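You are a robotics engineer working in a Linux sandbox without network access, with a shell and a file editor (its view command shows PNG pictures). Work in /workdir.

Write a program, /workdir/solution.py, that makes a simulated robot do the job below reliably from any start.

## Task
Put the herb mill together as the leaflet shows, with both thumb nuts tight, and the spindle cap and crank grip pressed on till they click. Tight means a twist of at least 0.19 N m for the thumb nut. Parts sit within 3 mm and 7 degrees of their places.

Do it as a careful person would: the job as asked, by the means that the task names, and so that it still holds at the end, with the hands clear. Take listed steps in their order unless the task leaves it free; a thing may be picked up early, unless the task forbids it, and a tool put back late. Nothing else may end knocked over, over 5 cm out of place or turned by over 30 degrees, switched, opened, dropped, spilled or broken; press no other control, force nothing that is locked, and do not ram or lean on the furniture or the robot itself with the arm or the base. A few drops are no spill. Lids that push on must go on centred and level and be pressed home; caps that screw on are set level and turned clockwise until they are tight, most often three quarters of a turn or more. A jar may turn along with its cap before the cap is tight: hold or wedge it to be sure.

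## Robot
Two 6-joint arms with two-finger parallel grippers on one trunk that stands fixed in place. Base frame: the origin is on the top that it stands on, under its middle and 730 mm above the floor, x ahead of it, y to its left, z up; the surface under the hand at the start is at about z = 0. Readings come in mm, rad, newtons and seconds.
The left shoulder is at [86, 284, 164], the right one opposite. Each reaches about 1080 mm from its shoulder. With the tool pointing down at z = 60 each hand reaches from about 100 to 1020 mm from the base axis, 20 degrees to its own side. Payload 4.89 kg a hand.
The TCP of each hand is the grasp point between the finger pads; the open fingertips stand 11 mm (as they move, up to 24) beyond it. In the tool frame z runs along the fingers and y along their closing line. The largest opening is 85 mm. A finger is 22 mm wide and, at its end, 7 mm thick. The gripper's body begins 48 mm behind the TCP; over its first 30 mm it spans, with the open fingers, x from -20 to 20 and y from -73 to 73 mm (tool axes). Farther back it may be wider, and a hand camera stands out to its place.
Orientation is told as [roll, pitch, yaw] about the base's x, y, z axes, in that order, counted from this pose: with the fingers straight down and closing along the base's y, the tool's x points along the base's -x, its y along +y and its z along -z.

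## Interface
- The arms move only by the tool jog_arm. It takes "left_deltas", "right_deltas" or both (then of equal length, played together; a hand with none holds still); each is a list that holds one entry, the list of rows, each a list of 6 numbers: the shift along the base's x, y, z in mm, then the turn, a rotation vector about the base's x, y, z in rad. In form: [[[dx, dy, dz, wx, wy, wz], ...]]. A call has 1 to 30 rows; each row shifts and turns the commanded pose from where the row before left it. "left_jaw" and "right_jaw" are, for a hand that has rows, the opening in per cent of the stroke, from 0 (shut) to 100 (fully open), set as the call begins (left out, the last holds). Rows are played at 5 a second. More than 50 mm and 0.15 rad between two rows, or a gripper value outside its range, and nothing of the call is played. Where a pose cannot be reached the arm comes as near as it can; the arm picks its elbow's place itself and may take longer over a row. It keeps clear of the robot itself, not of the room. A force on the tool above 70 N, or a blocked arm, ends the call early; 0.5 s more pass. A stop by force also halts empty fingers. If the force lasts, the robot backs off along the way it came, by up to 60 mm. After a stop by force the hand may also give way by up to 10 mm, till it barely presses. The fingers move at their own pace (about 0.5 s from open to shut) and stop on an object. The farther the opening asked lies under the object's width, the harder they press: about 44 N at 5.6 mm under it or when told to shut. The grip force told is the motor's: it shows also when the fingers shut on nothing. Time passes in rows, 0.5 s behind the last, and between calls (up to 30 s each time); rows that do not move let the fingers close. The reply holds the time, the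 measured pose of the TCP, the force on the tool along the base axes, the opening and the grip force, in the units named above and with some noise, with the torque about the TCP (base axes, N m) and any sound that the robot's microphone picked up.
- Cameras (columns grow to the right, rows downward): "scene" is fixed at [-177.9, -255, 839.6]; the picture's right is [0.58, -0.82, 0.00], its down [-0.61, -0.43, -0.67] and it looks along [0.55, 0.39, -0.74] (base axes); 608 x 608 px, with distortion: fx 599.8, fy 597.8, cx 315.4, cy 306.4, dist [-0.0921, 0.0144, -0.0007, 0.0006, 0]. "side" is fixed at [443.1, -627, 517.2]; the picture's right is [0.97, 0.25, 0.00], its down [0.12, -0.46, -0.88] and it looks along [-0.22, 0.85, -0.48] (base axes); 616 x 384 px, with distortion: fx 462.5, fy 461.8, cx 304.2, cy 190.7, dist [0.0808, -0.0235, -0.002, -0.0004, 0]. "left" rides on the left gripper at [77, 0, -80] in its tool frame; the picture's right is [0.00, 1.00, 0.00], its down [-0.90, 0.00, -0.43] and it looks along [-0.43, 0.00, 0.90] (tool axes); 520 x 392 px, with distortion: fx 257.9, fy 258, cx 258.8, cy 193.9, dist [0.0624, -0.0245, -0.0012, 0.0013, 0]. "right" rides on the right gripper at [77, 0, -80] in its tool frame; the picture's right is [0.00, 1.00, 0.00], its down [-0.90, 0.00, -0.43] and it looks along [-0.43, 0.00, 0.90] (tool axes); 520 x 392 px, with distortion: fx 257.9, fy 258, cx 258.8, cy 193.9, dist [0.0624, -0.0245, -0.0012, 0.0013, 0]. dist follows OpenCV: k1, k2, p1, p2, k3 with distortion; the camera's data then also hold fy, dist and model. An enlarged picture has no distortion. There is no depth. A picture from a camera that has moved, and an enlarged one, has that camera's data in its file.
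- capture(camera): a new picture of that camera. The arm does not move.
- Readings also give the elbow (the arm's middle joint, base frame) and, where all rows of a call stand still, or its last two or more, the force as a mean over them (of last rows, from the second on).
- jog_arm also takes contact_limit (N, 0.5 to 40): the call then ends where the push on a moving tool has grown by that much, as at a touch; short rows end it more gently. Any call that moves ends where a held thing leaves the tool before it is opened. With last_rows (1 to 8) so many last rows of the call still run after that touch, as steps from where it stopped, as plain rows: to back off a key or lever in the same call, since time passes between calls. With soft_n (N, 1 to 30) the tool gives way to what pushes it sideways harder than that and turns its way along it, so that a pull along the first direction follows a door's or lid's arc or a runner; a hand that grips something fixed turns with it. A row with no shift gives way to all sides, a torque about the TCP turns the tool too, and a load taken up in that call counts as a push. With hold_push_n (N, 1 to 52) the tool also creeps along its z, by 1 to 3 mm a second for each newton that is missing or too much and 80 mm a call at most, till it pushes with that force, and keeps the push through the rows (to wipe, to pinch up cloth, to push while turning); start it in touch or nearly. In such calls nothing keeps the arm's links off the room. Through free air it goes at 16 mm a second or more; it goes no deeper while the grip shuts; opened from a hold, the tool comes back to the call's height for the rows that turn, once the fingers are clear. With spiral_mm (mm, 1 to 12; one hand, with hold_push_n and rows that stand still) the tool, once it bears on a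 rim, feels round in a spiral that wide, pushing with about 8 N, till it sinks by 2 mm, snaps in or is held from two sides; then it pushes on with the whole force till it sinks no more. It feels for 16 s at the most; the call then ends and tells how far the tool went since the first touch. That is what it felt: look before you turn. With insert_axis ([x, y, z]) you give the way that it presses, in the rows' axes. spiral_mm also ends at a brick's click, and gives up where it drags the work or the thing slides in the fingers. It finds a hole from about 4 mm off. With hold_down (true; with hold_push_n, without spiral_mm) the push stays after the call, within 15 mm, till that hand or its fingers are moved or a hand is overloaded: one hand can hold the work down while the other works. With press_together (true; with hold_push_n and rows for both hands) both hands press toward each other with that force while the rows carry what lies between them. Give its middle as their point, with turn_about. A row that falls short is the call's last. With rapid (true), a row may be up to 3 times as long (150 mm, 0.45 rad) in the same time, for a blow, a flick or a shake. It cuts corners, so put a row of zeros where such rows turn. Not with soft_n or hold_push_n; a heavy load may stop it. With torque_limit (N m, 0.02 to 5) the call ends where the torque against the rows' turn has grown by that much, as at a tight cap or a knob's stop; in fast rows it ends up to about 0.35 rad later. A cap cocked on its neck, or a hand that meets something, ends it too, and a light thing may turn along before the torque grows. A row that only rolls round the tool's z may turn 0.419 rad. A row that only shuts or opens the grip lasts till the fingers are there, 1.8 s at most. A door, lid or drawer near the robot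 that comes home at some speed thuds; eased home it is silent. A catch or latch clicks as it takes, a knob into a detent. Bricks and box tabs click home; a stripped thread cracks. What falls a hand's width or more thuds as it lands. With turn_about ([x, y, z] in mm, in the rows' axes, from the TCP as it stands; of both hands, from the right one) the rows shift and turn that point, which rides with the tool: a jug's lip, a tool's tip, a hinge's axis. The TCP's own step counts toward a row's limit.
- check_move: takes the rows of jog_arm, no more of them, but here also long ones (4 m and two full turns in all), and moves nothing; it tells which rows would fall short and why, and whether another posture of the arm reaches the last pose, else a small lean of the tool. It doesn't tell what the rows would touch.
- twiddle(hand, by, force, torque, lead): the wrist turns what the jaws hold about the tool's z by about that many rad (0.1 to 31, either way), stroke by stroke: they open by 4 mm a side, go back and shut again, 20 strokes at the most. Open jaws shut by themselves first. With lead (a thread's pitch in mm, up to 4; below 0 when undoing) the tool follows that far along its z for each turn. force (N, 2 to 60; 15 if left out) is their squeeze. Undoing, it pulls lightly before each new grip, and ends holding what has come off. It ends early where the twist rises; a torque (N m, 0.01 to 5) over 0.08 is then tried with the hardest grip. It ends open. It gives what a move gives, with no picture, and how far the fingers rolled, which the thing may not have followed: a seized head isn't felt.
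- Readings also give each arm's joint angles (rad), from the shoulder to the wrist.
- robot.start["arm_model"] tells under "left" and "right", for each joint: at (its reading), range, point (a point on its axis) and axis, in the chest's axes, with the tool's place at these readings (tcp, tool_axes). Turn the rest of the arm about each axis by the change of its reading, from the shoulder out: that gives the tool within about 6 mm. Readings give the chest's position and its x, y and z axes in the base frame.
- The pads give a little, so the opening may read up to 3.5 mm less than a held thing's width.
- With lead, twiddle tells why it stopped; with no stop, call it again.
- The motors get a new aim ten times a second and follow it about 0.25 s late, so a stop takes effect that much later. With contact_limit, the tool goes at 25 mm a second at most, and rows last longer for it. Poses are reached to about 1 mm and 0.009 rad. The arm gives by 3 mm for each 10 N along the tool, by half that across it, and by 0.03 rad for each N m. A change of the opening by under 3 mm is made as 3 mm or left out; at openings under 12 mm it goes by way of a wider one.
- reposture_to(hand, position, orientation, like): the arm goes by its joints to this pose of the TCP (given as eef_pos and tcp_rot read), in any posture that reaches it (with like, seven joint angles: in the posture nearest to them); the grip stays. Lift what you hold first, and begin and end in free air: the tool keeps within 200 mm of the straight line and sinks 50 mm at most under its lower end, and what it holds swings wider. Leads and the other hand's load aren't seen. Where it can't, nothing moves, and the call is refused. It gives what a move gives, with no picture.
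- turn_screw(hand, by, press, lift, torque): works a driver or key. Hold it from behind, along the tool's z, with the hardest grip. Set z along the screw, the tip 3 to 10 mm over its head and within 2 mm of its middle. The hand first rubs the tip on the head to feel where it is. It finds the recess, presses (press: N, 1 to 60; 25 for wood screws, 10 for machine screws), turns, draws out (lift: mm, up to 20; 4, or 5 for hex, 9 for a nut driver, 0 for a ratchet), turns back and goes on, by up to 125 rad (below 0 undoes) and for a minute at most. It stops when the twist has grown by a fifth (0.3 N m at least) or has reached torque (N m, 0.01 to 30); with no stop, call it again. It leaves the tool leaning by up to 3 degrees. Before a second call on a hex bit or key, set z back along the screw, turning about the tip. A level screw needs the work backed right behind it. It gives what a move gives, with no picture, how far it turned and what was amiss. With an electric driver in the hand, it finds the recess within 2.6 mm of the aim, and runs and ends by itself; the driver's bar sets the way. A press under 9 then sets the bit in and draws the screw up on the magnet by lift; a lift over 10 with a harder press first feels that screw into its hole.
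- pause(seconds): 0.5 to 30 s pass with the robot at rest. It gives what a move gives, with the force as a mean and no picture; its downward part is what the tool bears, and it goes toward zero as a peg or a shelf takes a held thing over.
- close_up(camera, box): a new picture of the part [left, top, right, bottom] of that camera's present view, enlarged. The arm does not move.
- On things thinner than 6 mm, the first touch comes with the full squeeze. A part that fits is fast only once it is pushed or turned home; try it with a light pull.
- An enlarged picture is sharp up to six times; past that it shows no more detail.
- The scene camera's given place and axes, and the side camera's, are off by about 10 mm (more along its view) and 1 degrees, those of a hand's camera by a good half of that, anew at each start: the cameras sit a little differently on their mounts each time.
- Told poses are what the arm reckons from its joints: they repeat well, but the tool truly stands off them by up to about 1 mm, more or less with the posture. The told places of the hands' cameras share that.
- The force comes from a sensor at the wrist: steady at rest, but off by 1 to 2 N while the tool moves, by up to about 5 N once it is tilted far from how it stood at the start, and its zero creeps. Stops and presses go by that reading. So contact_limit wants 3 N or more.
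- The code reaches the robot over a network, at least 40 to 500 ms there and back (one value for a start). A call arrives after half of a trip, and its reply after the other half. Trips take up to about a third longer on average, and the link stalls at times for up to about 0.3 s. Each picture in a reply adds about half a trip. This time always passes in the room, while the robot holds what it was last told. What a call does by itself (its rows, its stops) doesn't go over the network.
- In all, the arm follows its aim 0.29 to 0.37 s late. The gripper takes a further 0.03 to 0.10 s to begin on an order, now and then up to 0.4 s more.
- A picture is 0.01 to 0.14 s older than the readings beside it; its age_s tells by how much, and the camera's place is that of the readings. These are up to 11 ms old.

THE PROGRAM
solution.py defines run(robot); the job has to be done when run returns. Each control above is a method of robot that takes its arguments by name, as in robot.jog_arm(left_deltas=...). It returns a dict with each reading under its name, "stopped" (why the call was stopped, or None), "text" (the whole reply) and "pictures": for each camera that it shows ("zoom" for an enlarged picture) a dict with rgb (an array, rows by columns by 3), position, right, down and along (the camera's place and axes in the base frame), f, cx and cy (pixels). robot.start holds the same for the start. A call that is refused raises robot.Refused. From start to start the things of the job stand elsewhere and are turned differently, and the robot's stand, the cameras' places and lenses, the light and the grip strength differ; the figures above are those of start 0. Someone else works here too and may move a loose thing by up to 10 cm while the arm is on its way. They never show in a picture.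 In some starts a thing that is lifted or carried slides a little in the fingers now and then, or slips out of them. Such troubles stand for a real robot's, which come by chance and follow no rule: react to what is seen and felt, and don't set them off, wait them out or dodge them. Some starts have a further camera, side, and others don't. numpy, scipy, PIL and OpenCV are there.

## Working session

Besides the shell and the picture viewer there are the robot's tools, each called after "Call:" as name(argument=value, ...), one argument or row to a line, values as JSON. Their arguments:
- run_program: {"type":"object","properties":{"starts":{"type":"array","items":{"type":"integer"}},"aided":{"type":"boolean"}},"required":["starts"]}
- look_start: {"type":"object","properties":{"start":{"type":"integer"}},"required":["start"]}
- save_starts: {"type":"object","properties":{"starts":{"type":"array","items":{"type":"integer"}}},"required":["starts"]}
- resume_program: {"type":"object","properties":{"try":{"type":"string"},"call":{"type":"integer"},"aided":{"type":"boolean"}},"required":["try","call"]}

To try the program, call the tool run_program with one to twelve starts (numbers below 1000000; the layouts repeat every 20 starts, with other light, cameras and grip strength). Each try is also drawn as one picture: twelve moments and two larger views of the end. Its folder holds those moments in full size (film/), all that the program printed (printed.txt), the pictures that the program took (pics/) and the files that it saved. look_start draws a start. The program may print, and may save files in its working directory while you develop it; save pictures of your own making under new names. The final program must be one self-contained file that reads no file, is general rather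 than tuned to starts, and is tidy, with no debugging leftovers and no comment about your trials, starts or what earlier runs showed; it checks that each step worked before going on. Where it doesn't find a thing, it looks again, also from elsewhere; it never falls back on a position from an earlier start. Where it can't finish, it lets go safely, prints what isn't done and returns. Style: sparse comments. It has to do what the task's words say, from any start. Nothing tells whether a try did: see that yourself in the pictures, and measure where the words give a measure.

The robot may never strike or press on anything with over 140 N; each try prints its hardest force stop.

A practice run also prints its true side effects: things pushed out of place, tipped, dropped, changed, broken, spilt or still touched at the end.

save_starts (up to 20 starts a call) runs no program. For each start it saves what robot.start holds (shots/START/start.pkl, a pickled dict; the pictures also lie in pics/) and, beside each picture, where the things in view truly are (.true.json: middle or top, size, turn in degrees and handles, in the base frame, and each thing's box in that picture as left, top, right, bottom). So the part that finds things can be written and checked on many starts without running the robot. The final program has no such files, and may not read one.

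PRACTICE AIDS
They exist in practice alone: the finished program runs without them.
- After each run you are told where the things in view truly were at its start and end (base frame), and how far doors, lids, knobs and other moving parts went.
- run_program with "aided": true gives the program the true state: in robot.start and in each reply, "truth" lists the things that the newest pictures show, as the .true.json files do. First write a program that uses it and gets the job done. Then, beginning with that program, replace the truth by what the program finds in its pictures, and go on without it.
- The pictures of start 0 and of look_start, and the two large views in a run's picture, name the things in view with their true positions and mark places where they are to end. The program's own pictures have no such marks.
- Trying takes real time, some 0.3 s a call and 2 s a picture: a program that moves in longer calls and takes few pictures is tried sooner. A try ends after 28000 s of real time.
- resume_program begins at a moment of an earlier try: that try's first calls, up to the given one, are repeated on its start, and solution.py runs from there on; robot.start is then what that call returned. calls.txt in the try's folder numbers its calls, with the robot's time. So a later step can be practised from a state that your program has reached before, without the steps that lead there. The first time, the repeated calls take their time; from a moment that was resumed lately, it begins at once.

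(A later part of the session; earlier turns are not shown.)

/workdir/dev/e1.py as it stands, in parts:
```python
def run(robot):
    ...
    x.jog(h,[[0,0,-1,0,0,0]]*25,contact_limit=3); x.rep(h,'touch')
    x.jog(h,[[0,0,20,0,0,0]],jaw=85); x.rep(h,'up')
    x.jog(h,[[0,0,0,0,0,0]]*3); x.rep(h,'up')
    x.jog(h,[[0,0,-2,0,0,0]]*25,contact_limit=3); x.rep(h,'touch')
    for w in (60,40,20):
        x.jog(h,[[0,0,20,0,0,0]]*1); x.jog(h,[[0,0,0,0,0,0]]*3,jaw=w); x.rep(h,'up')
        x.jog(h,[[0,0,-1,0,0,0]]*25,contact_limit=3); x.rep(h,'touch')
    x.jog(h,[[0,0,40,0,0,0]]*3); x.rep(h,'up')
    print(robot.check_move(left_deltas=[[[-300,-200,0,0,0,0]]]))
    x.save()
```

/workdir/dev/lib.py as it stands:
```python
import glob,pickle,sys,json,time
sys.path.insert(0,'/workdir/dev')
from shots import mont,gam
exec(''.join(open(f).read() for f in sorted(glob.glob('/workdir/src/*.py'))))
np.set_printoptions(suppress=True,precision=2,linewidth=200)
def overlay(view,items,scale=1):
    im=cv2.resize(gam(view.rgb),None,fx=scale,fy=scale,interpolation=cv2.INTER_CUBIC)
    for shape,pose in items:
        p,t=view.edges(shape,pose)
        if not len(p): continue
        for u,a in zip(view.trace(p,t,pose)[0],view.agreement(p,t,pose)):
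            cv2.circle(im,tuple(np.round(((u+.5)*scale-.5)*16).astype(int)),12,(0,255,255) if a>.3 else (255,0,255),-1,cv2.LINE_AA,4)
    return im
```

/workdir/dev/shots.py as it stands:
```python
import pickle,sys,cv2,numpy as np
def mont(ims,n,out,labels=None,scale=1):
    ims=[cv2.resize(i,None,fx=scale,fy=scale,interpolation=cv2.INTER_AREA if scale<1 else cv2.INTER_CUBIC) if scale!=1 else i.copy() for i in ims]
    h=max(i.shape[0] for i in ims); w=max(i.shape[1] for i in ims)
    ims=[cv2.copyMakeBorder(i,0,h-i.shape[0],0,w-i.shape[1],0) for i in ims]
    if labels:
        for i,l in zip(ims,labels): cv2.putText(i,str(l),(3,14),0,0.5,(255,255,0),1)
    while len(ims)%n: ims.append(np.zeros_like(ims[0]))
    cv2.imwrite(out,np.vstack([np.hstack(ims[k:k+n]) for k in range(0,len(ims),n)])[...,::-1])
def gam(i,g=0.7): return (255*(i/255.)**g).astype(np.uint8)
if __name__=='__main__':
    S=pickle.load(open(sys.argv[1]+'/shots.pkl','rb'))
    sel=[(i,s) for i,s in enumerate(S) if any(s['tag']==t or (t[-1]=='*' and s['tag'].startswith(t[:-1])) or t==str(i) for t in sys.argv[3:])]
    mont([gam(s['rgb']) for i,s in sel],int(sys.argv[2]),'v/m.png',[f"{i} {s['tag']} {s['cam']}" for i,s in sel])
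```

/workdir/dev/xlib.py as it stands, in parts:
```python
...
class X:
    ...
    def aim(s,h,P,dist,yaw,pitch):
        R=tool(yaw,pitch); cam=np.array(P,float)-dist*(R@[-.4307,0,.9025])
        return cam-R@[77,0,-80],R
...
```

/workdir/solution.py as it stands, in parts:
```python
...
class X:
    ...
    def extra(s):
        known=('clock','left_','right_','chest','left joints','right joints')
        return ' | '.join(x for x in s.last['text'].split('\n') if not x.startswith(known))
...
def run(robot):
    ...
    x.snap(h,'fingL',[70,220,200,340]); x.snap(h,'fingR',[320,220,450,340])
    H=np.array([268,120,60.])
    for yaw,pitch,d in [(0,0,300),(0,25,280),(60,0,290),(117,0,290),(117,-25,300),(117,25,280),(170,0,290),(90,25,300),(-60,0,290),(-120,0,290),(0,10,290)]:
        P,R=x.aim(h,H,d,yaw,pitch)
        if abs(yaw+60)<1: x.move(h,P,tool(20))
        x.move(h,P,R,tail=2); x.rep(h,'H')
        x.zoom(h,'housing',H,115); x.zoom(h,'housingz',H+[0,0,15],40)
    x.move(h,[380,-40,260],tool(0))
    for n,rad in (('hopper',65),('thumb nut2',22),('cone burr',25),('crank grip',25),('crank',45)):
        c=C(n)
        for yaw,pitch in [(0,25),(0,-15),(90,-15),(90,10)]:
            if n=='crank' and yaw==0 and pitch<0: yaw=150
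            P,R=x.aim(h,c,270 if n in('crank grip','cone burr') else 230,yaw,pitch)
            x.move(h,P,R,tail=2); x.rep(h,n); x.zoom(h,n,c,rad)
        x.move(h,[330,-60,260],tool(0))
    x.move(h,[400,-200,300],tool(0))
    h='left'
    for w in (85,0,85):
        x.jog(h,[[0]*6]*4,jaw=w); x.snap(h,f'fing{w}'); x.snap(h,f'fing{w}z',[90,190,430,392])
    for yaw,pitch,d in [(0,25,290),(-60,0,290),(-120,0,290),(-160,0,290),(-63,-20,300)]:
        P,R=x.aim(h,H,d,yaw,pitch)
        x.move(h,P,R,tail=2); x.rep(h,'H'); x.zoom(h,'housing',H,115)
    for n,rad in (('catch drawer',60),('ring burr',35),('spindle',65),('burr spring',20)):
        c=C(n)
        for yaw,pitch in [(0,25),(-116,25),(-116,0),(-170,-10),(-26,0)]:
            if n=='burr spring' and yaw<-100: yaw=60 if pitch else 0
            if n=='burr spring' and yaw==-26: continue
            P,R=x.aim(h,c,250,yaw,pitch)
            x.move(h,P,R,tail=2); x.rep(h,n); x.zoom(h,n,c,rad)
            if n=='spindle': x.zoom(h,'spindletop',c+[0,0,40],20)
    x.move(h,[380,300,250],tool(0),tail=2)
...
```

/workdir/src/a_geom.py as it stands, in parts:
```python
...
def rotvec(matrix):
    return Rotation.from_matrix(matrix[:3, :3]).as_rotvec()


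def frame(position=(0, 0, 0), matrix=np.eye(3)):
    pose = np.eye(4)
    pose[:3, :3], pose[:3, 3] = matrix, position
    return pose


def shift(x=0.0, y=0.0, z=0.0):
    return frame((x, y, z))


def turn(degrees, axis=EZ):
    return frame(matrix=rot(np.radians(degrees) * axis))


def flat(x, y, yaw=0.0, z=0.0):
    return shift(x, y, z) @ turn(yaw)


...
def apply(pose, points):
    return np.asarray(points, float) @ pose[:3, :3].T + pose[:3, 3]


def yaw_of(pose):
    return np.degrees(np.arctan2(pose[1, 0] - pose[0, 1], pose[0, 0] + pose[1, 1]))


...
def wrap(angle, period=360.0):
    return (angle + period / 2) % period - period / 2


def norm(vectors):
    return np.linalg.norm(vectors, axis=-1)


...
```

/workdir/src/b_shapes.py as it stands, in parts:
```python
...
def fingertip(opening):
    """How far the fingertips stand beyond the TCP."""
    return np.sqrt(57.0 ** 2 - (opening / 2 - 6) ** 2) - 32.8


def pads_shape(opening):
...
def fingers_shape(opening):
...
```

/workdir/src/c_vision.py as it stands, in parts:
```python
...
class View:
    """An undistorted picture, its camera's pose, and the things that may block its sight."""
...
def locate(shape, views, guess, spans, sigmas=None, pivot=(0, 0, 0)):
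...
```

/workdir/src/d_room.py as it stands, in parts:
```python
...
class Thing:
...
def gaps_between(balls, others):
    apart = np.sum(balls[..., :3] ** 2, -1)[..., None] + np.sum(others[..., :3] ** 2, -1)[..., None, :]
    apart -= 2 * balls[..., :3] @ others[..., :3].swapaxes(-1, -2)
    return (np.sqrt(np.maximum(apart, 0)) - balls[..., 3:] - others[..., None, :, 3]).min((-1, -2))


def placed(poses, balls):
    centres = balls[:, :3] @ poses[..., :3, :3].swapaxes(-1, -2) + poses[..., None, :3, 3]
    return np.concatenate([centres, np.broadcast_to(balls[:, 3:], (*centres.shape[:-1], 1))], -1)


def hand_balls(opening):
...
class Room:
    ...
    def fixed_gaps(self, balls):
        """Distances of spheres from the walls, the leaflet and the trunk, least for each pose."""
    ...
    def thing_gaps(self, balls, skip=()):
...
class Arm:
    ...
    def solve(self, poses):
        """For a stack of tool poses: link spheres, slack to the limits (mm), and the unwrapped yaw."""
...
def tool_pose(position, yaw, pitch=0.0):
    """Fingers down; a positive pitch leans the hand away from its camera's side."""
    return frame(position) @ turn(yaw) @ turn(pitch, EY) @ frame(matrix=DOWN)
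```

```bash
cd /workdir; cat > src/e_hand.py <<'E'
# ---------------------------------------------------------------- moving a hand and looking with it

FLIP = frame(matrix=DOWN)
MOUNT = frame((77, 0, -80), np.array([[0, 1, 0], [-0.9025, 0, -0.4307], [-0.4307, 0, 0.9025]]).T)
FOCAL, PICTURE, STROKE = 257.9, np.array([520.0, 392.0]), 85.0


class Failed(Exception):
    """A step did not work."""


def told_pose(picture):
    axes = np.c_[picture["right"], picture["down"], picture["along"]]
    return frame(picture["position"], Rotation.from_matrix(axes).as_matrix())


def raised(pose, height):
    return shift(z=height) @ pose


class Hand:
    def __init__(self, robot, side, room):
        self.robot, self.side, self.room, self.other = robot, side, room, None
        self.arm = Arm(np.add(robot.start["arm_model"][side]["point"][0], robot.start["chest position"]))
        self.lens = robot.start["pictures"][side]
        self.mount, self.bias = MOUNT, np.zeros(3)
        self.load, self.grasp = None, None
        self.read(robot.start)
        self.aim = self.pose

    def read(self, reply):
        self.reply = reply
        self.pose = frame(reply[self.side + "_eef_pos"],
                          Rotation.from_euler("xyz", reply[self.side + "_tcp_rot"]).as_matrix() @ DOWN)
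        self.opening = float(np.clip(reply[self.side + "_gripper_width"], 0, STROKE))
        self.force = np.array(reply[self.side + "_ft_force"])
        self.moment = np.array(reply[self.side + "_moment"])
        if self.load:
            self.load.pose = self.pose @ self.grasp

    def play(self, poses, opening=None, **options):
        """Runs through the poses, one row each; returns why it stopped early, if it did."""
        if opening is not None:
            options[self.side + "_jaw"] = float(np.clip(100 * opening / STROKE, 0, 100))
        for first in range(0, len(poses), 30):
            rows = []
            for pose in poses[first:first + 30]:
                rows.append(np.r_[pose[:3, 3] - self.aim[:3, 3], rotvec(pose @ inv(self.aim))].tolist())
                self.aim = pose
            self.read(self.robot.jog_arm(**{self.side + "_deltas": [rows]}, **options))
            if self.reply["stopped"] or "hold_push_n" in options or "soft_n" in options:
                self.aim = self.pose
            if self.reply["stopped"]:
                return self.reply["stopped"]
        return None

    def line(self, start, end, step=35.0):
        """Poses after start up to end, turning the way that the wrist's range allows."""
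        first, last = yaw_of(start @ FLIP), yaw_of(end @ FLIP)
        swing = wrap(last - first)
        swing += 360 * np.round((np.diff(self.arm.solve(np.array([start, end]))[2])[0] - swing) / 360)
        lean, way = rotvec(turn(-last) @ end @ inv(start) @ turn(first)), end[:3, 3] - start[:3, 3]
        count = int(np.ceil(max(norm(way) / step, (np.radians(abs(swing)) + norm(lean)) / 0.14, 1)))
        share = np.arange(1, count + 1)[:, None] / count
        poses = np.tile(np.eye(4), (count, 1, 1))
        poses[:, :3, :3] = rot(np.radians(first + share * swing) * EZ) @ rot(share * lean) @ (turn(-first) @ start)[:3, :3]
        poses[:, :3, 3] = start[:3, 3] + share * way
        return poses

    def move(self, pose, step=35.0, still=0, opening=None, **options):
        return self.play([*self.line(self.aim, pose, step), *[pose] * still], opening, **options)

    def set_opening(self, opening):
        self.play([self.aim], opening)

    def balls(self):
        return np.r_[self.arm.solve(self.pose[None])[0][0], placed(self.pose, hand_balls(self.opening))]

    def slack(self, poses, opening, load=None, skip=(), margin=12.0):
        """Per pose, the mm to spare over the arm's limits and the margins kept from everything."""
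        poses = np.array(poses)
        links, limits, _ = self.arm.solve(poses)
        hand = placed(poses, hand_balls(opening))
        gaps = [limits, gaps_between(hand, links[:, :30]) - 5, (hand[..., 2] - hand[..., 3]).min(1) + 1,
                self.room.thing_gaps(links[:, 4:], skip) - 4]
        if load:
            hand = np.concatenate([hand, placed(poses @ load[1], load[0].shape.balls())], 1)
            skip = (*skip, load[0])
        moving = np.concatenate([links[:, 4:], hand], 1)
        gaps += [self.room.fixed_gaps(moving) - 6, gaps_between(moving, self.other.balls()) - 15,
                 self.room.thing_gaps(hand, skip) - margin]
        return np.min(gaps, 0)

    def route(self, start, goal, opening, load=None):
        """The lowest free way up, across and down; None if there is none."""
        ends = self.slack([start, goal], opening, load, margin=0)
        if ends[1] < 0:
            return None
        inward = -np.sign(self.arm.shoulder[1])
        hubs = [None] + [self.arm.shoulder[:2] + (x, inward * y) for x, y in ((290, 220), (220, 380), (340, 90))]
        level = max(start[2, 3], goal[2, 3])
        for rise in (0, 25, 55, 90, 140, 200):
            above = [raised(pose, level + rise - pose[2, 3]) for pose in (start, goal)]
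            upright = np.r_[self.line(start, above[0], 25), self.line(above[1], goal, 25)]
            if self.slack(upright, opening, load, margin=0).min() < min(ends[0], 0) - 1:
                continue
            for hub in hubs:
                corners = list(above)
                if hub is not None:
                    halfway = self.arm.solve(np.array(above))[2].mean()
                    corners.insert(1, tool_pose((*hub, level + rise), halfway))
                across = np.concatenate([self.line(a, b) for a, b in zip(corners, corners[1:])])
                spare = self.slack(np.r_[[above[0]], across], opening, load)
                smooth = np.abs(np.diff(self.arm.solve(np.r_[[above[0]], across])[2])).max() < 60
                if smooth and spare[1:].min() >= min(spare[0], 0) and (spare[0] >= 0 or ends[0] < 0):
                    corners = [start, *corners, goal]
                    legs = [[*self.line(a, b), b] for a, b in zip(corners, corners[1:]) if np.abs(a - b).max() > 1e-3]
                    return [pose for leg in legs for pose in leg] or [goal]
        return None

    def travel(self, goal, opening=None):
        load = (self.load, self.grasp) if self.load else None
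        path = self.route(self.aim, goal, self.opening if opening is None else opening, load)
        if path is None:
            raise Failed(f"the {self.side} hand has no free way")
        stopped = self.play(path, opening)
        if stopped or norm(self.pose[:3, 3] - goal[:3, 3]) > 6:
            self.aim = self.pose
            raise Failed(f"the {self.side} hand did not get through: {stopped}")

    def settle(self, goal, point=(0, 0, 0), within=0.35, tries=4):
        """Brings a point of the tool to where it is at the goal pose, as closely as the joints can."""
        self.move(goal, 12.0, still=1)
        for _ in range(tries):
            miss = apply(goal, point) - apply(self.pose, point)
            if norm(miss[:2]) < within:
                break
            retry = shift(*miss[:2] * 0.8) @ self.aim
            self.play([raised(retry, 4.0), retry, retry])

    def zoom(self, box):
        return self.robot.close_up(camera=self.side, box=[float(edge) for edge in box])["pictures"]["zoom"]

    def calibrate(self):
        """Finds how the camera truly sits on the hand, from where it sees the open finger pads."""
        self.play([self.aim] * 3, STROKE)
        picture = self.zoom((90, 190, 430, 392))
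        pads, quality = locate(pads_shape(85.2), [View(picture, MOUNT)], np.eye(4), [12, 12, 12, 0, 0, 0],
                               [12, 12, 12, 2, 2, 2])
        self.mount = inv(pads) @ MOUNT
        self.bias = self.pose[:3, 3] - (told_pose(picture) @ inv(MOUNT))[:3, 3]
        return quality

    def look(self, points, skip=()):
        """An enlarged view that takes in the points; its blockers are all but the skipped things."""
        local = apply(inv(self.pose @ self.mount), points)
        pixels = local[:, :2] / np.maximum(local[:, 2:], 1) * self.lens["f"] + (self.lens["cx"], self.lens["cy"])
        half = PICTURE * np.clip((np.ptp(pixels, axis=0) / PICTURE).max(), 1 / 6, 1) / 2
        middle = np.clip((pixels.min(0) + pixels.max(0)) / 2, half, PICTURE - half)
        picture = self.zoom(np.r_[middle - half, middle + half])
        tool = shift(*self.bias) @ told_pose(picture) @ inv(MOUNT)
        blockers = [(thing.pose, thing.shape) for thing in self.room.things if thing not in skip]
        view = View(picture, tool @ self.mount, [(tool, fingers_shape(self.opening)), *blockers])
        view.tool = tool
        return view


def around(shape, pose, margin):
    """Points that enclose the shape at the pose, with a margin."""
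    balls = placed(pose, shape.balls())
    return (balls[:, None, :3] + (balls[:, None, 3:] + margin) * np.r_[np.eye(3), -np.eye(3)]).reshape(-1, 3)


E
python3 - <<'E'
import re
p='/workdir/src/e_hand.py';s=open(p).read()
s=s.replace("MOUNT = frame((77, 0, -80), np.array([[0, 1, 0], [-0.9025, 0, -0.4307], [-0.4307, 0, 0.9025]]).T)\nFOCAL, PICTURE, STROKE = 257.9, np.array([520.0, 392.0]), 85.0","MOUNT = shift(77, 0, -80) @ turn(-25.51, EY) @ turn(90)\nPICTURE, STROKE = np.array([520.0, 392.0]), 85.0")
open(p,'w').write(s)
E
cat > dev/t3.py <<'E'
from lib import *
print(MOUNT)
for s in (0,3,7,12):
    d=pickle.load(open(f'shots/{s}/start.pkl','rb'));p=d['pictures']['left'];print({k:v for k,v in p.items() if k!='rgb'}, p['rgb'].shape)
    P=frame(d['left_eef_pos'],Rotation.from_euler('xyz',d['left_tcp_rot']).as_matrix()@DOWN)
    e=inv(P@MOUNT)@told_pose(p);print(e[:3,3],np.degrees(rotvec(e)))
E
python3 dev/t3.py; cat runs/004_start2/calls.txt | head -20; ls runs/004_start2
```

```text
[[  0.    -0.9   -0.43  77.  ]
 [  1.     0.     0.     0.  ]
 [  0.    -0.43   0.9  -80.  ]
 [  0.     0.     0.     1.  ]]
{'position': array([450.8, 371.9, 356.9]), 'right': array([0., 1., 0.]), 'down': array([ 0.9 , -0.  ,  0.43]), 'along': array([ 0.43,  0.  , -0.9 ]), 'f': 257.9, 'cx': 258.8, 'cy': 193.9, 'fy': 258.0, 'dist': array([ 0.06, -0.02, -0.  ,  0.  ,  0.  ]), 'model': 'radial', 'age_s': 0.048} (392, 520, 3)
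[-0.34  0.68  0.66] [0.03 0.04 0.09]
{'position': array([336.3, 379.2, 411.2]), 'right': array([ 0.,  1., -0.]), 'down': array([0.9 , 0.  , 0.43]), 'along': array([ 0.43, -0.  , -0.9 ]), 'f': 257.9, 'cx': 258.8, 'cy': 193.9, 'fy': 258.0, 'dist': array([ 0.06, -0.02, -0.  ,  0.  ,  0.  ]), 'model': 'radial', 'age_s': 0.038} (392, 520, 3)
[-0.6   0.62 -0.15] [ 0.02 -0.07 -0.02]
{'position': array([382.8, 319.7, 433.5]), 'right': array([ 0.,  1., -0.]), 'down': array([ 0.9 , -0.  ,  0.43]), 'along': array([ 0.43, -0.  , -0.9 ]), 'f': 257.9, 'cx': 258.8, 'cy': 193.9, 'fy': 258.0, 'dist': array([ 0.06, -0.02, -0.  ,  0.  ,  0.  ]), 'model': 'radial', 'age_s': 0.022} (392, 520, 3)
[-0.65 -0.14 -0.4 ] [ 0.07 -0.   -0.03]
{'position': array([504.2, 342.8, 386.7]), 'right': array([0., 1., 0.]), 'down': array([ 0.9 , -0.  ,  0.43]), 'along': array([ 0.43, -0.  , -0.9 ]), 'f': 257.9, 'cx': 258.8, 'cy': 193.9, 'fy': 258.0, 'dist': array([ 0.06, -0.02, -0.  ,  0.  ,  0.  ]), 'model': 'radial', 'age_s': 0.021} (392, 520, 3)
[0.8  0.58 0.17] [-0.07 -0.01  0.1 ]
1 1.3 s jog_arm
2 2.8 s jog_arm
3 4.3 s jog_arm
4 4.4 s capture
5 4.5 s close_up
6 6.3 s jog_arm
7 6.3 s capture
8 6.5 s close_up
9 8.4 s jog_arm
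10 8.5 s capture
11 8.6 s close_up
12 10.3 s jog_arm
13 10.4 s capture
14 10.5 s close_up
15 12.7 s jog_arm
16 12.8 s capture
17 12.9 s close_up
18 13.0 s close_up
19 13.1 s close_up
20 15.6 s jog_arm
calls.txt
film
film.png
pics
printed.txt
shots.pkl
solution.py
```

```bash
cd /workdir; cat > dev/harness.py <<'E'
# ---- dev harness
import pickle, time, os, sys
np.set_printoptions(suppress=True, precision=2, linewidth=200)
KINDS = {'mill housing': 'housing', 'catch drawer': 'drawer', 'spindle stand': 'stand', 'spindle': 'spindle', 'burr spring': 'spring', 'cone burr': 'cone', 'ring burr': 'ring', 'hopper': 'hopper', 'thumb nut': 'nut', 'crank': 'crank', 'spindle cap': 'cap', 'crank grip': 'grip'}
OFFS = {'housing': (0, 12.5), 'drawer': (0, -27), 'crank': (-34, 0)}
KNOWN = ('clock', 'left_', 'right_', 'chest', 'left joints', 'right joints', 'hardest press', 'stops so far')
class Proxy:
    def __init__(s, robot, n=0):
        s._r = robot; s.n = n; s.start = dict(robot.start); s.Refused = robot.Refused; s.truth = robot.start.get('truth'); s.shots = []; s.last = robot.start
    def __getattr__(s, name):
        f = getattr(s._r, name)
        def call(**k):
            s.n += 1; r = f(**k)
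            if r.get('truth'): s.truth = r['truth']
            if 'clock' in r and 'left_eef_pos' in r: s.last = r
            x = ' | '.join(x for x in r['text'].split('\n') if x.strip() and not x.startswith(KNOWN))
            if x and name not in ('capture', 'close_up', 'check_move'): print(f'   [{s.n} {name}] {x[:420]}')
            return r
        return call
def truth_pose(o):
    k = KINDS[o['name']]
    return flat(*o['centre'][:2], o.get('yaw', 0)) @ shift(*OFFS.get(k, (0, 0)), SPINDLE_IN_STAND if k == 'spindle' else 0)
def room_from_truth(T):
    room = Room()
    for o in T:
        if o['name'] in KINDS: room.things.append(Thing(KINDS[o['name']], truth_pose(o)))
        elif o['name'] == 'leaflet' and o['centre'][1] > -400: room.leaflet = flat(*o['centre'][:2], o['yaw'] + 90) @ shift(-95.5)
        elif 'packet' in o['name']: room.left_wall = o['centre'][1] + 822.
    room.far_wall = 700. if room.leaflet is None else room.leaflet[0, 3] + 205
    return room
def six(p): return np.r_[p[:3, 3], np.degrees(rotvec(p))]
def rep(h, tag=''):
    print(f"{tag} #{h.robot.n} t{h.reply['clock']} p{h.pose[:3,3]} r{np.degrees(rotvec(h.pose@FLIP))} F{h.force} M{h.moment} w{h.reply[h.side+'_gripper_width']} g{h.reply[h.side+'_grip_force']}")
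def keep(h, view, tag, items=()):
    h.robot.shots.append(dict(tag=tag, cam=h.side, rgb=view.rgb, f=view.focal, cx=view.centre[0], cy=view.centre[1], pose=view.pose, tool=view.tool, opening=h.opening, items=[(t.kind, t.pose) for t in items], n=h.robot.n))
def flush(robot):
    pickle.dump(robot.shots, open('shots.pkl', 'wb'))
def checkpoint(robot, room, hands, name):
    st = dict(n=robot.n, walls=(room.left_wall, room.far_wall, room.leaflet), things=[(t.kind, t.pose, t.fitted) for t in room.things], start={k: robot.start[k] for k in ('arm_model', 'chest position')},
              hands={h.side: dict(mount=h.mount, bias=h.bias, aim=h.aim, grasp=h.grasp, load=room.things.index(h.load) if h.load else None, lens={k: v for k, v in h.lens.items() if k != 'rgb'}, reply={k: v for k, v in h.reply.items() if k not in ('pictures', 'truth')}) for h in hands})
    pickle.dump(st, open(f'cp_{name}.pkl', 'wb')); print('CHECKPOINT', name, robot.n)
def restore(robot, path):
    st = pickle.load(open(path, 'rb')); robot = Proxy(robot, st['n']); room = Room()
    room.left_wall, room.far_wall, room.leaflet = st['walls']
    for k, p, f in st['things']:
        room.things.append(Thing(k, p)); room.things[-1].fitted = f
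    hands = []
    for side, d in st['hands'].items():
        robot.start = {**d['reply'], **st['start'], 'pictures': {side: d['lens']}}
        h = Hand(robot, side, room); h.mount, h.bias, h.aim, h.grasp = d['mount'], d['bias'], d['aim'], d['grasp']
        h.load = None if d['load'] is None else room.things[d['load']]; hands.append(h)
    hands[0].other, hands[1].other = hands[1], hands[0]
    return robot, room, hands
def begin(robot):
    robot = Proxy(robot); room = room_from_truth(robot.truth)
    hands = [Hand(robot, s, room) for s in ('left', 'right')]
    hands[0].other, hands[1].other = hands[1], hands[0]
    return robot, room, hands
def first(room, kind, k=0): return [t for t in room.things if t.kind == kind][k]
E
cat > dev/mk.sh <<'E'
#!/bin/bash
cd /workdir; cat src/*.py "$@" > solution.py; python3 -m py_compile solution.py
E
cat > dev/xl2.py <<'E'
SPEC = dict(drawer=((0, 13, 12), 55.4), spindle=((0, 0, 68), 8), spring=((0, 0, 2.5), 14.8), cone=((0, 0, 2), 31.3), ring=((0, 0, 16), 50), hopper=((0, 0, 25), 60), nut=((0, 0, 11), 24.7), crank=((0, 0, 2.5), 21.5), cap=((0, 0, 3), 20), grip=((0, 0, 12), 26))
ROUND = ('spring', 'cone', 'ring', 'nut', 'cap', 'grip')
def look_pose(h, point, yaw, dist=130, skip=()):
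    for back in (45, 20, 0):
        for d in (dist, dist + 30, dist + 70):
            p = tool_pose(np.add(point, (0, 0, d - 80)), yaw) @ shift(-back)
            if h.slack([p], h.opening if h.load else 85, (h.load, h.grasp) if h.load else None, margin=8)[0] > 0: return p
    raise Failed('no look pose')
def top(t): return max(b[2] + b[5] for b in t.shape.blocks) + t.pose[2, 3]
def relocate(h, t, yaw, span=6, tag='', dist=130):
    mid = around(t.shape, t.pose, 0).mean(0)
    h.travel(look_pose(h, (*mid[:2], top(t)), yaw, dist), None if h.load else 85); h.play([h.aim])
    v = h.look(around(t.shape, t.pose, span + 2), skip=(t,))
    y = 0 if t.kind in ROUND else 4
    p, q = locate(t.shape, [v], t.pose, [span, span, 0, 0, 0, y], [span, span, 0.5, 0, 0, y])
    print('  see', t.kind, six(inv(t.pose) @ p), 'q', round(q, 2), 'at', p[:3, 3], round(yaw_of(p), 1)); t.pose = p; keep(h, v, tag + t.kind, [t])
def in_hand(h, tag=''):
    t = h.load
    v = h.look(around(t.shape, t.pose, 4), skip=(t,))
    y = 0 if t.kind in ROUND or t.kind == 'spindle' else 1
    g = v.tool @ h.grasp
    p, q = locate(t.shape, [v], g, [2, 2, 0, 0, 0, y], [2, 2, 0.5, 1, 1, y], pivot=SPEC[t.kind][0])
    print('  in hand', t.kind, six(inv(g) @ p), 'q', round(q, 2)); t.pose = p; keep(h, v, 'held ' + t.kind, [t])
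    return inv(v.tool) @ p
def pick(h, t, yaw, pitch=0, span=6):
    point, w = SPEC[t.kind]
    if t.kind in ROUND: t.pose = flat(*t.pose[:2, 3], yaw, t.pose[2, 3]); rel = 0
    else: rel = yaw - yaw_of(t.pose); rel = 90 * round(rel / 90)
    if t.kind == 'spindle':
        s = first(h.room, 'stand'); relocate(h, s, yaw, dist=200); t.pose = s.pose @ shift(z=SPINDLE_IN_STAND)
    else: relocate(h, t, yaw, span)
    goal = t.pose @ tool_pose(point, rel, pitch) @ shift(z=-fingertip(w))
    o = min(w + 16, 85)
    h.travel(raised(goal, top(t) - apply(t.pose, point)[2] + 14), o)
    if h.move(goal, 8, contact_limit=10): raise Failed('touch')
    h.settle(goal); rep(h, '  at grasp')
    h.play([h.aim] * 2, 0); rep(h, '  shut')
    h.load, h.grasp = t, inv(h.pose) @ t.pose
    h.grasp[1, 3] -= apply(h.grasp, point)[1]
    h.move(raised(h.aim, 45), 15, still=1); rep(h, '  lifted')
    return in_hand(h)
def release(h, extra=10, up=50):
    t = h.load; w = SPEC[t.kind][1]
    h.load = None; h.play([h.aim] * 2, w + extra); rep(h, '  open')
    h.move(raised(h.aim, up), 20)
E
cat > dev/e3.py <<'E'
def run(robot):
    robot, room, (L, R) = begin(robot)
    try:
        print(L.calibrate(), six(inv(MOUNT) @ L.mount), L.bias, R.calibrate(), six(inv(MOUNT) @ R.mount), R.bias)
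        R.travel(tool_pose((380, -420, 380), 0))
        R.travel(tool_pose((380, -200, 330), 90, -72)); rep(R)
        eye = (R.pose @ R.mount)[:3, 3]; print('eye', eye)
        checkpoint(robot, room, (L, R), 'a')
        for kind, k in (('cap', 0), ('grip', 0), ('nut', 0), ('cone', 0), ('spring', 0), ('crank', 0), ('hopper', 0), ('ring', 0), ('spindle', 0)):
            t = first(room, kind, k)
            yaw = 0 if kind in ROUND else wrap(yaw_of(t.pose), 180)
            if kind in ('cap', 'grip'): R.travel(tool_pose((380, -420, 380), 0))
            pick(L, t, yaw); home = raised(L.aim, -45)
            L.move(raised(L.aim, 40))
            if kind in ('cap', 'grip'):
                L.travel(tool_pose((380, 100, 250), 0)); R.travel(tool_pose((380, -200, 330), 90, -72))
            for dz in (-10, 110):
                g = tool_pose(eye + (0, 290, dz + 20), -90 if kind not in ('crank', 'hopper') else -50)
                L.travel(g); L.play([g] * 2); R.read(L.reply)
                v = R.look(around(t.shape, t.pose, 4), skip=(t,)); keep(R, v, 'side ' + kind, [t])
            if kind in ('cap', 'grip'): R.travel(tool_pose((380, -420, 380), 0))
            L.travel(raised(home, 45)); L.move(raised(home, 6), 20); L.move(raised(home, -2), 2, contact_limit=4); rep(L, 'down')
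            release(L)
    except Failed as e: print('FAILED', e)
    finally: flush(robot)
E
dev/mk.sh dev/harness.py dev/xl2.py dev/e3.py
cat > dev/fake.py <<'E'
"""kinematic stand-in for the robot, to check the logic before a real try"""
import pickle,json,glob,numpy as np,sys,importlib.util
from scipy.spatial.transform import Rotation as Rot
class Fake:
    class Refused(Exception): pass
    def __init__(s,n):
        s.start=pickle.load(open(f'/workdir/shots/{n}/start.pkl','rb'));T={}
        for f in glob.glob(f'/workdir/shots/{n}/pics/*.true.json'):
            for o in json.load(open(f))['things']: T[(o['name'],tuple(o['centre']))]=o
        s.start['truth']=list(T.values()); s.r={k:v for k,v in s.start.items() if k not in('pictures','arm_model')}; s.r['text']='';s.rows=0
    def jog_arm(s,**k):
        r=s.r=dict(s.r)
        for h in('left','right'):
            if h+'_deltas' in k:
                rows=k[h+'_deltas'][0]; assert 1<=len(rows)<=30
                p=np.array(r[h+'_eef_pos'],float);R=Rot.from_euler('xyz',r[h+'_tcp_rot'])
                for w in np.array(rows):
                    assert np.linalg.norm(w[:3])<=50 and np.linalg.norm(w[3:])<=.15,w
                    p=p+w[:3];R=Rot.from_rotvec(w[3:])*R
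                r[h+'_eef_pos']=list(p);r[h+'_tcp_rot']=list(R.as_euler('xyz'));r['clock']=round(r['clock']+len(rows)*.2+.7,1)
                if h+'_jaw' in k: r[h+'_gripper_width']=k[h+'_jaw']*.85
        return r
    def close_up(s,camera,box):
        r=s.r;P=np.eye(4);P[:3,3]=r[camera+'_eef_pos'];P[:3,:3]=Rot.from_euler('xyz',r[camera+'_tcp_rot']).as_matrix()@np.diag([-1.,1,-1]);C=P@s.M
        z=520/(box[2]-box[0])
        return dict(text='',stopped=None,pictures=dict(zoom=dict(rgb=np.zeros((392,520,3),np.uint8),position=C[:3,3],right=C[:3,0],down=C[:3,1],along=C[:3,2],f=258*z,cx=(258.8-box[0])*z,cy=(193.9-box[1])*z)))
def load():
    spec=importlib.util.spec_from_file_location('sol','/workdir/solution.py');m=importlib.util.module_from_spec(spec);spec.loader.exec_module(m);Fake.M=m.MOUNT;return m
if __name__=='__main__':
    import os;os.chdir('/tmp');m=load();m.locate=lambda shape,views,guess,*a,**k:(guess,1.0)
    m.run(Fake(int(sys.argv[1])))
E
time python3 dev/fake.py 16 | cut -c1-150 | tail -30
```

```text
1.0 [0. 0. 0. 0. 0. 0.] [0. 0. 0.] 1.0 [0. 0. 0. 0. 0. 0.] [0. 0. 0.]
 #6 t11.8 p[ 380. -200.  330.] r[ 55.85 -55.85  76.87] F[0. 0. 0.] M[0. 0. 0.] w85.0 g0.1
eye [ 380.   -299.88  281.49]
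CHECKPOINT a 6
  see cap [0. 0. 0. 0. 0. 0.] q 1.0 at [ 168. -133.    0.] 0.0
  at grasp #13 t28.6 p[ 168.   -133.     27.06] r[0. 0. 0.] F[0. 0. 0.] M[0. 0. 0.] w36.0 g0.0
  shut #14 t29.7 p[ 168.   -133.     27.06] r[0. 0. 0.] F[0. 0. 0.] M[0. 0. 0.] w0.0 g0.0
  lifted #15 t31.2 p[ 168.   -133.     72.06] r[0. 0. 0.] F[0. 0. 0.] M[0. 0. 0.] w0.0 g0.0
  in hand cap [0. 0. 0. 0. 0. 0.] q 1.0
down #29 t63.5 p[ 168.   -133.     25.06] r[-0.  0.  0.] F[0. 0. 0.] M[0. 0. 0.] w0.0 g0.0
  open #30 t64.6 p[ 168.   -133.     25.06] r[-0.  0.  0.] F[0. 0. 0.] M[0. 0. 0.] w30.0 g0.0
  see grip [0. 0. 0. 0. 0. 0.] q 1.0 at [ 395. -117.    0.] 0.0
  at grasp #38 t75.1 p[ 395.   -117.     35.77] r[-0.  0.  0.] F[0. 0. 0.] M[0. 0. 0.] w42.0 g0.0
  shut #39 t76.2 p[ 395.   -117.     35.77] r[-0.  0.  0.] F[0. 0. 0.] M[0. 0. 0.] w0.0 g0.0
  lifted #40 t77.7 p[ 395.   -117.     80.77] r[-0.  0.  0.] F[0. 0. 0.] M[0. 0. 0.] w0.0 g0.0
  in hand grip [0. 0. 0. 0. 0. 0.] q 1.0
down #54 t109.4 p[ 395.   -117.     33.77] r[-0.  0.  0.] F[0. 0. 0.] M[0. 0. 0.] w0.0 g0.0
  open #55 t110.5 p[ 395.   -117.     33.77] r[-0.  0.  0.] F[0. 0. 0.] M[0. 0. 0.] w36.0 g0.0
  see nut [0. 0. 0. 0. 0. 0.] q 1.0 at [153. -22.   0.] 0.0
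FAILED the left hand has no free way
real	0m1.203s
user	0m1.148s
sys	0m0.092s
```

```bash
cd /workdir; sed -i "s/if kind in ('cap', 'grip'):/if kind in ('cap', 'grip', 'nut', 'hopper'):/" dev/e3.py; dev/mk.sh dev/harness.py dev/xl2.py dev/e3.py; time python3 dev/fake.py 16 | cut -c1-150 | grep -v "^  [oasli]" | tail -30
```

```text
1.0 [0. 0. 0. 0. 0. 0.] [0. 0. 0.] 1.0 [0. 0. 0. 0. 0. 0.] [0. 0. 0.]
 #6 t11.8 p[ 380. -200.  330.] r[ 55.85 -55.85  76.87] F[0. 0. 0.] M[0. 0. 0.] w85.0 g0.1
eye [ 380.   -299.88  281.49]
CHECKPOINT a 6
down #29 t63.5 p[ 168.   -133.     25.06] r[-0.  0.  0.] F[0. 0. 0.] M[0. 0. 0.] w0.0 g0.0
down #54 t109.4 p[ 395.   -117.     33.77] r[-0.  0.  0.] F[0. 0. 0.] M[0. 0. 0.] w0.0 g0.0
FAILED the left hand has no free way
real	0m0.833s
user	0m0.967s
sys	0m0.072s
```

```bash
cd /workdir; cat >> dev/harness.py <<'E'
def why(h, pose, opening=85, load=None, skip=()):
    poses = np.array([pose]); links, limits, _ = h.arm.solve(poses); hand = placed(poses, hand_balls(opening))
    mv = np.concatenate([links[:, 4:], hand], 1)
    print('WHY', pose[:3, 3], 'limits', limits, 'self', gaps_between(hand, links[:, :30]), 'table', (hand[..., 2] - hand[..., 3]).min(), 'fixed', h.room.fixed_gaps(mv), 'trunk', gaps_between(mv, TRUNK), 'other', gaps_between(mv, h.other.balls()), 'links', h.room.thing_gaps(links[:, 4:], skip), 'things', h.room.thing_gaps(hand, skip))
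E
cat > /tmp/p.py <<'E'
import sys;sys.path.insert(0,'/workdir/dev')
from fake import *
m=load();m.locate=lambda shape,views,guess,*a,**k:(guess,1.0)
o=m.Hand.travel
def tr(s,g,op=None):
    try:o(s,g,op)
    except m.Failed: m.why(s,s.aim);m.why(s,g,op or s.opening);raise
m.Hand.travel=tr
import os;os.chdir('/tmp');m.run(Fake(int(sys.argv[1])))
E
dev/mk.sh dev/harness.py dev/xl2.py dev/e3.py; python3 /tmp/p.py 16 | tail -4
```

```text
  see nut [0. 0. 0. 0. 0. 0.] q 1.0 at [153. -22.   0.] 0.0
WHY [198. -22.  72.] limits [208.93] self [110.65] table 61.51929648806451 fixed [39.52] trunk [39.52] other [136.8] links [100.] things [49.13]
WHY [153.   -22.    59.85] limits [199.35] self [110.65] table 37.98109344413135 fixed [2.73] trunk [2.73] other [128.] links [100.] things [19.22]
FAILED the left hand has no free way
```

```bash
cd /workdir; sed -i "s/yaw = 0 if kind in ROUND/yaw = (-70 if t.pose[0, 3] < 200 else 0) if kind in ROUND/" dev/e3.py; dev/mk.sh dev/harness.py dev/xl2.py dev/e3.py; python3 /tmp/p.py 16 | cut -c1-250 | grep -v "^  [oasli]" | tail
```

```text
eye [ 380.   -299.88  281.49]
CHECKPOINT a 6
down #29 t62.7 p[ 168.   -133.     25.06] r[  0.   0. -70.] F[0. 0. 0.] M[0. 0. 0.] w0.0 g0.0
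down #54 t108.8 p[ 395.   -117.     33.77] r[-0.  0. -0.] F[0. 0. 0.] M[0. 0. 0.] w0.0 g0.0
down #79 t154.1 p[153.   -22.    32.85] r[  0.   0. -70.] F[0. 0. 0.] M[0. 0. 0.] w0.0 g0.0
down #100 t187.0 p[376.   381.    23.38] r[-0.  0. -0.] F[0. 0. 0.] M[0. 0. 0.] w0.0 g0.0
down #121 t216.3 p[178.    45.    24.68] r[  0.   0. -70.] F[0. 0. 0.] M[0. 0. 0.] w0.0 g0.0
WHY [120.06  23.28 138.  ] limits [194.9] self [110.65] table 127.51929648806453 fixed [6.01] trunk [6.01] other [188.36] links [100.] things [100.]
WHY [115.96  30.98  56.  ] limits [150.86] self [110.65] table 33.74602325218346 fixed [-19.81] trunk [-19.81] other [187.52] links [100.] things [24.45]
FAILED the left hand has no free way
```

```bash
cd /workdir; sed -i "s/('crank', 0), //" dev/e3.py; dev/mk.sh dev/harness.py dev/xl2.py dev/e3.py; python3 /tmp/p.py 16 | cut -c1-250 | grep -v "^  [oasli]" | tail -4
```

```text
down #121 t216.3 p[178.    45.    24.68] r[  0.   0. -70.] F[0. 0. 0.] M[0. 0. 0.] w0.0 g0.0
down #146 t258.6 p[379.   10.   41.9] r[ -0.   0. -19.] F[0. 0. 0.] M[0. 0. 0.] w0.0 g0.0
down #167 t290.5 p[304.   379.    34.94] r[-0.  0. -0.] F[0. 0. 0.] M[0. 0. 0.] w0.0 g0.0
down #188 t320.6 p[410.   289.    94.16] r[  0.   0. -77.] F[0. 0. 0.] M[0. 0. 0.] w0.0 g0.0
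```

Call:
run_program(
  starts=[16],
  aided=true,
)

```text
start 16: the program ran to its end; ended at 411 s after 205 calls; force stops 1, the hardest at 70 N; side effects: none; picture: runs/005_start16/film.png
truly, at the start (base frame, mm): mill housing middle [386.0, 161.0, 52.0], turned -90.0 degrees; catch drawer middle [236.0, 187.0, 19.0], turned -138.0 degrees; spindle middle [410.0, 289.0, 59.0], turned -77.0 degrees; burr spring middle [178.0, 45.0, 6.0], turned -15.0 degrees; cone burr middle [376.0, 381.0, 10.0], turned -162.0 degrees; ring burr middle [304.0, 379.0, 15.0], turned -53.0 degrees; hopper middle [379.0, 10.0, 21.0], turned -19.0 degrees; crank middle [100.0, 61.0, 10.0], turned 118.0 degrees; thumb nut middle [153.0, -22.0, 11.0], turned -44.0 degrees; thumb nut middle [209.0, -25.0, 11.0], turned 112.0 degrees; spindle cap middle [168.0, -133.0, 8.0], turned 12.0 degrees; crank grip middle [395.0, -117.0, 16.0], turned 121.0 degrees; leaflet middle [625.0, 50.0, 133.0], turned -89.0 degrees; spindle stand middle [410.0, 289.0, 15.0], turned -77.0 degrees; cornflower tea packet middle [460.0, -222.0, 10.0], turned -90.0 degrees; marigold tea packet middle [360.0, -222.0, 10.0], turned -90.0 degrees
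truly, at the end (base frame, mm): mill housing middle [386.0, 161.0, 52.0], turned -90.0 degrees; catch drawer middle [236.0, 187.0, 19.0], turned -138.0 degrees; spindle middle [409.0, 290.0, 59.0], turned -67.0 degrees; burr spring middle [178.0, 44.0, 6.0], turned -13.0 degrees; cone burr middle [376.0, 386.0, 10.0], turned -154.0 degrees; ring burr middle [304.0, 379.0, 15.0], turned -56.0 degrees; hopper middle [307.0, -8.0, 21.0], turned -19.0 degrees; crank middle [100.0, 61.0, 10.0], turned 118.0 degrees; thumb nut middle [155.0, -22.0, 11.0], turned -53.0 degrees; thumb nut middle [209.0, -25.0, 11.0], turned 112.0 degrees; spindle cap middle [167.0, -133.0, 8.0], turned 7.0 degrees; crank grip middle [395.0, -118.0, 16.0], turned 122.0 degrees; spindle stand middle [409.0, 289.0, 15.0], turned -77.0 degrees; leaflet middle [625.0, 50.0, 133.0], turned -89.0 degrees; cream mailer left back ear middle [411.0, -375.0, 2.0], turned to 0.0 degrees (shut 90.0, open 0.0); cream mailer left outer wall middle [327.0, -368.0, 2.0], turned to -0.0 degrees (shut 90.0, open 0.0)
truly, parts that move: cream mailer left back ear turns from 90 (shut) to 0 (open) degrees: 0 at the start, 0 to 0 on the way, 0 at the end; cream mailer left outer wall turns from 90 (shut) to 0 (open) degrees: -0 at the start, -0 to -0 on the way, -0 at the end; cream mailer left inner wall turns from 90 (shut) to 0 (open) degrees: 0 at the start, 0 to 0 on the way, 0 at the end; cream mailer left front ear turns from 90 (shut) to 0 (open) degrees: -0 at the start, -0 to -0 on the way, -0 at the end; cream mailer back wall turns from 90 (shut) to 0 (open) degrees: -0 at the start, -0 to -0 on the way, -0 at the end; cream mailer left wall top turns from 90 (shut) to 0 (open) degrees: 0 at the start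, 0 to 0 on the way, 0 at the end
opper [-0.1   5.39  0.04  0.    0.   -1.39] q 0.04 at [380.66  15.13   0.04] -20.4
  at grasp #142 t289.1 p[380.8  15.2  44.4] r[  0.     0.   -20.23] F[-0.2 -0.4  0.4] M[0.02 0.   0.  ] w76.3 g0.1
  shut #143 t290.9 p[380.8  15.2  44.4] r[  0.     0.   -20.23] F[-0.3 -0.3  0.5] M[ 0.   -0.02 -0.01] w0.0 g36.0
  lifted #144 t293.0 p[380.5  15.3  88.8] r[  0.     0.   -20.23] F[ 0.3  0.1 -0.4] M[-0.04  0.05  0.  ] w0.0 g36.0
  in hand hopper [ 0.46  0.5   0.08 -0.49  0.52  0.58] q 0.02
down #158 t325.6 p[380.9  14.8  42. ] r[ -0.02  -0.11 -20.28] F[-0.1  0.   0.4] M[-0.04  0.02 -0.01] w0.0 g35.9
  open #159 t327.4 p[380.9  14.8  42.1] r[ -0.02  -0.11 -20.28] F[-0.1  0.1  0.6] M[-0.06  0.01  0.  ] w70.0 g0.1
  see ring [-0.14 -0.6   0.27  0.    0.    0.  ] q 0.93 at [303.86 378.4    0.27] 0.0
  at grasp #167 t341.9 p[304.1 378.2  37.7] r[-0.11 -0.11 -0.11] F[-0.1  0.1  0.5] M[-0.03  0.    0.  ] w66.0 g0.0
  shut #168 t344.1 p[304.1 378.2  37.7] r[-0.   -0.11 -0.11] F[-0.1  0.3  0.7] M[-0.07  0.   -0.01] w49.2 g45.1
  lifted #169 t345.9 p[303.7 378.3  82.1] r[-0.   -0.11 -0.11] F[-0.1 -0.3 -2.2] M[ 0.03 -0.01 -0.03] w49.2 g43.9
  in hand ring [ 0.44  0.11  0.16  0.07 -0.11 -0.  ] q 0.84
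   [180 jog_arm] stopped in row 3 (left hand): the force on the tool changed by as much as was asked; the commanded pose now lies on the row's line, as far along as the tool got
down #180 t366.6 p[303.7 378.7  41.5] r[0.   0.   0.11] F[ 0.  -0.1 -0.7] M[-0.02 -0.01  0.01] w49.2 g44.0
  open #181 t368.2 p[303.7 378.7  41.3] r[0.   0.   0.11] F[-0.2 -0.1  0.8] M[-0.03 -0.04  0.  ] w60.4 g0.0
  see stand [-0.5  -0.55  0.36  0.    0.   -0.54] q 0.81 at [409.35 289.36   0.36] -77.5
  at grasp #190 t384.9 p[409.2 289.6  96.3] r[  0.1   -0.08 -77.29] F[-0.5  0.   0.2] M[-0.02 -0.05  0.  ] w24.4 g0.0
  shut #191 t386.7 p[409.2 289.6  96.4] r[  0.1   -0.08 -77.29] F[-0.3 -0.3  0.7] M[ 0.02 -0.03  0.02] w7.9 g44.9
  lifted #192 t388.4 p[409.1 289.7 141.4] r[  0.1   -0.08 -77.29] F[-0.1  0.  -0.6] M[-0.04 -0.01 -0.01] w7.9 g44.9
  in hand spindle [ 0.26  0.33 -0.16  0.06  0.38 -0.  ] q 0.87
   [203 jog_arm] stopped in row 4 (left hand): the force on the tool changed by as much as was asked; the commanded pose now lies on the row's line, as far along as the tool got
down #203 t407.6 p[409.4 289.7  96.4] r[ -0.1    0.08 -77.58] F[-0.4 -0.3  1. ] M[ 0.02 -0.06 -0.01] w7.6 g44.6
  open #204 t409.2 p[409.4 289.7  96.3] r[ -0.1    0.08 -77.58] F[-0.5  0.   0.5] M[-0.02 -0.07  0.  ] w17.6 g0.0
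```

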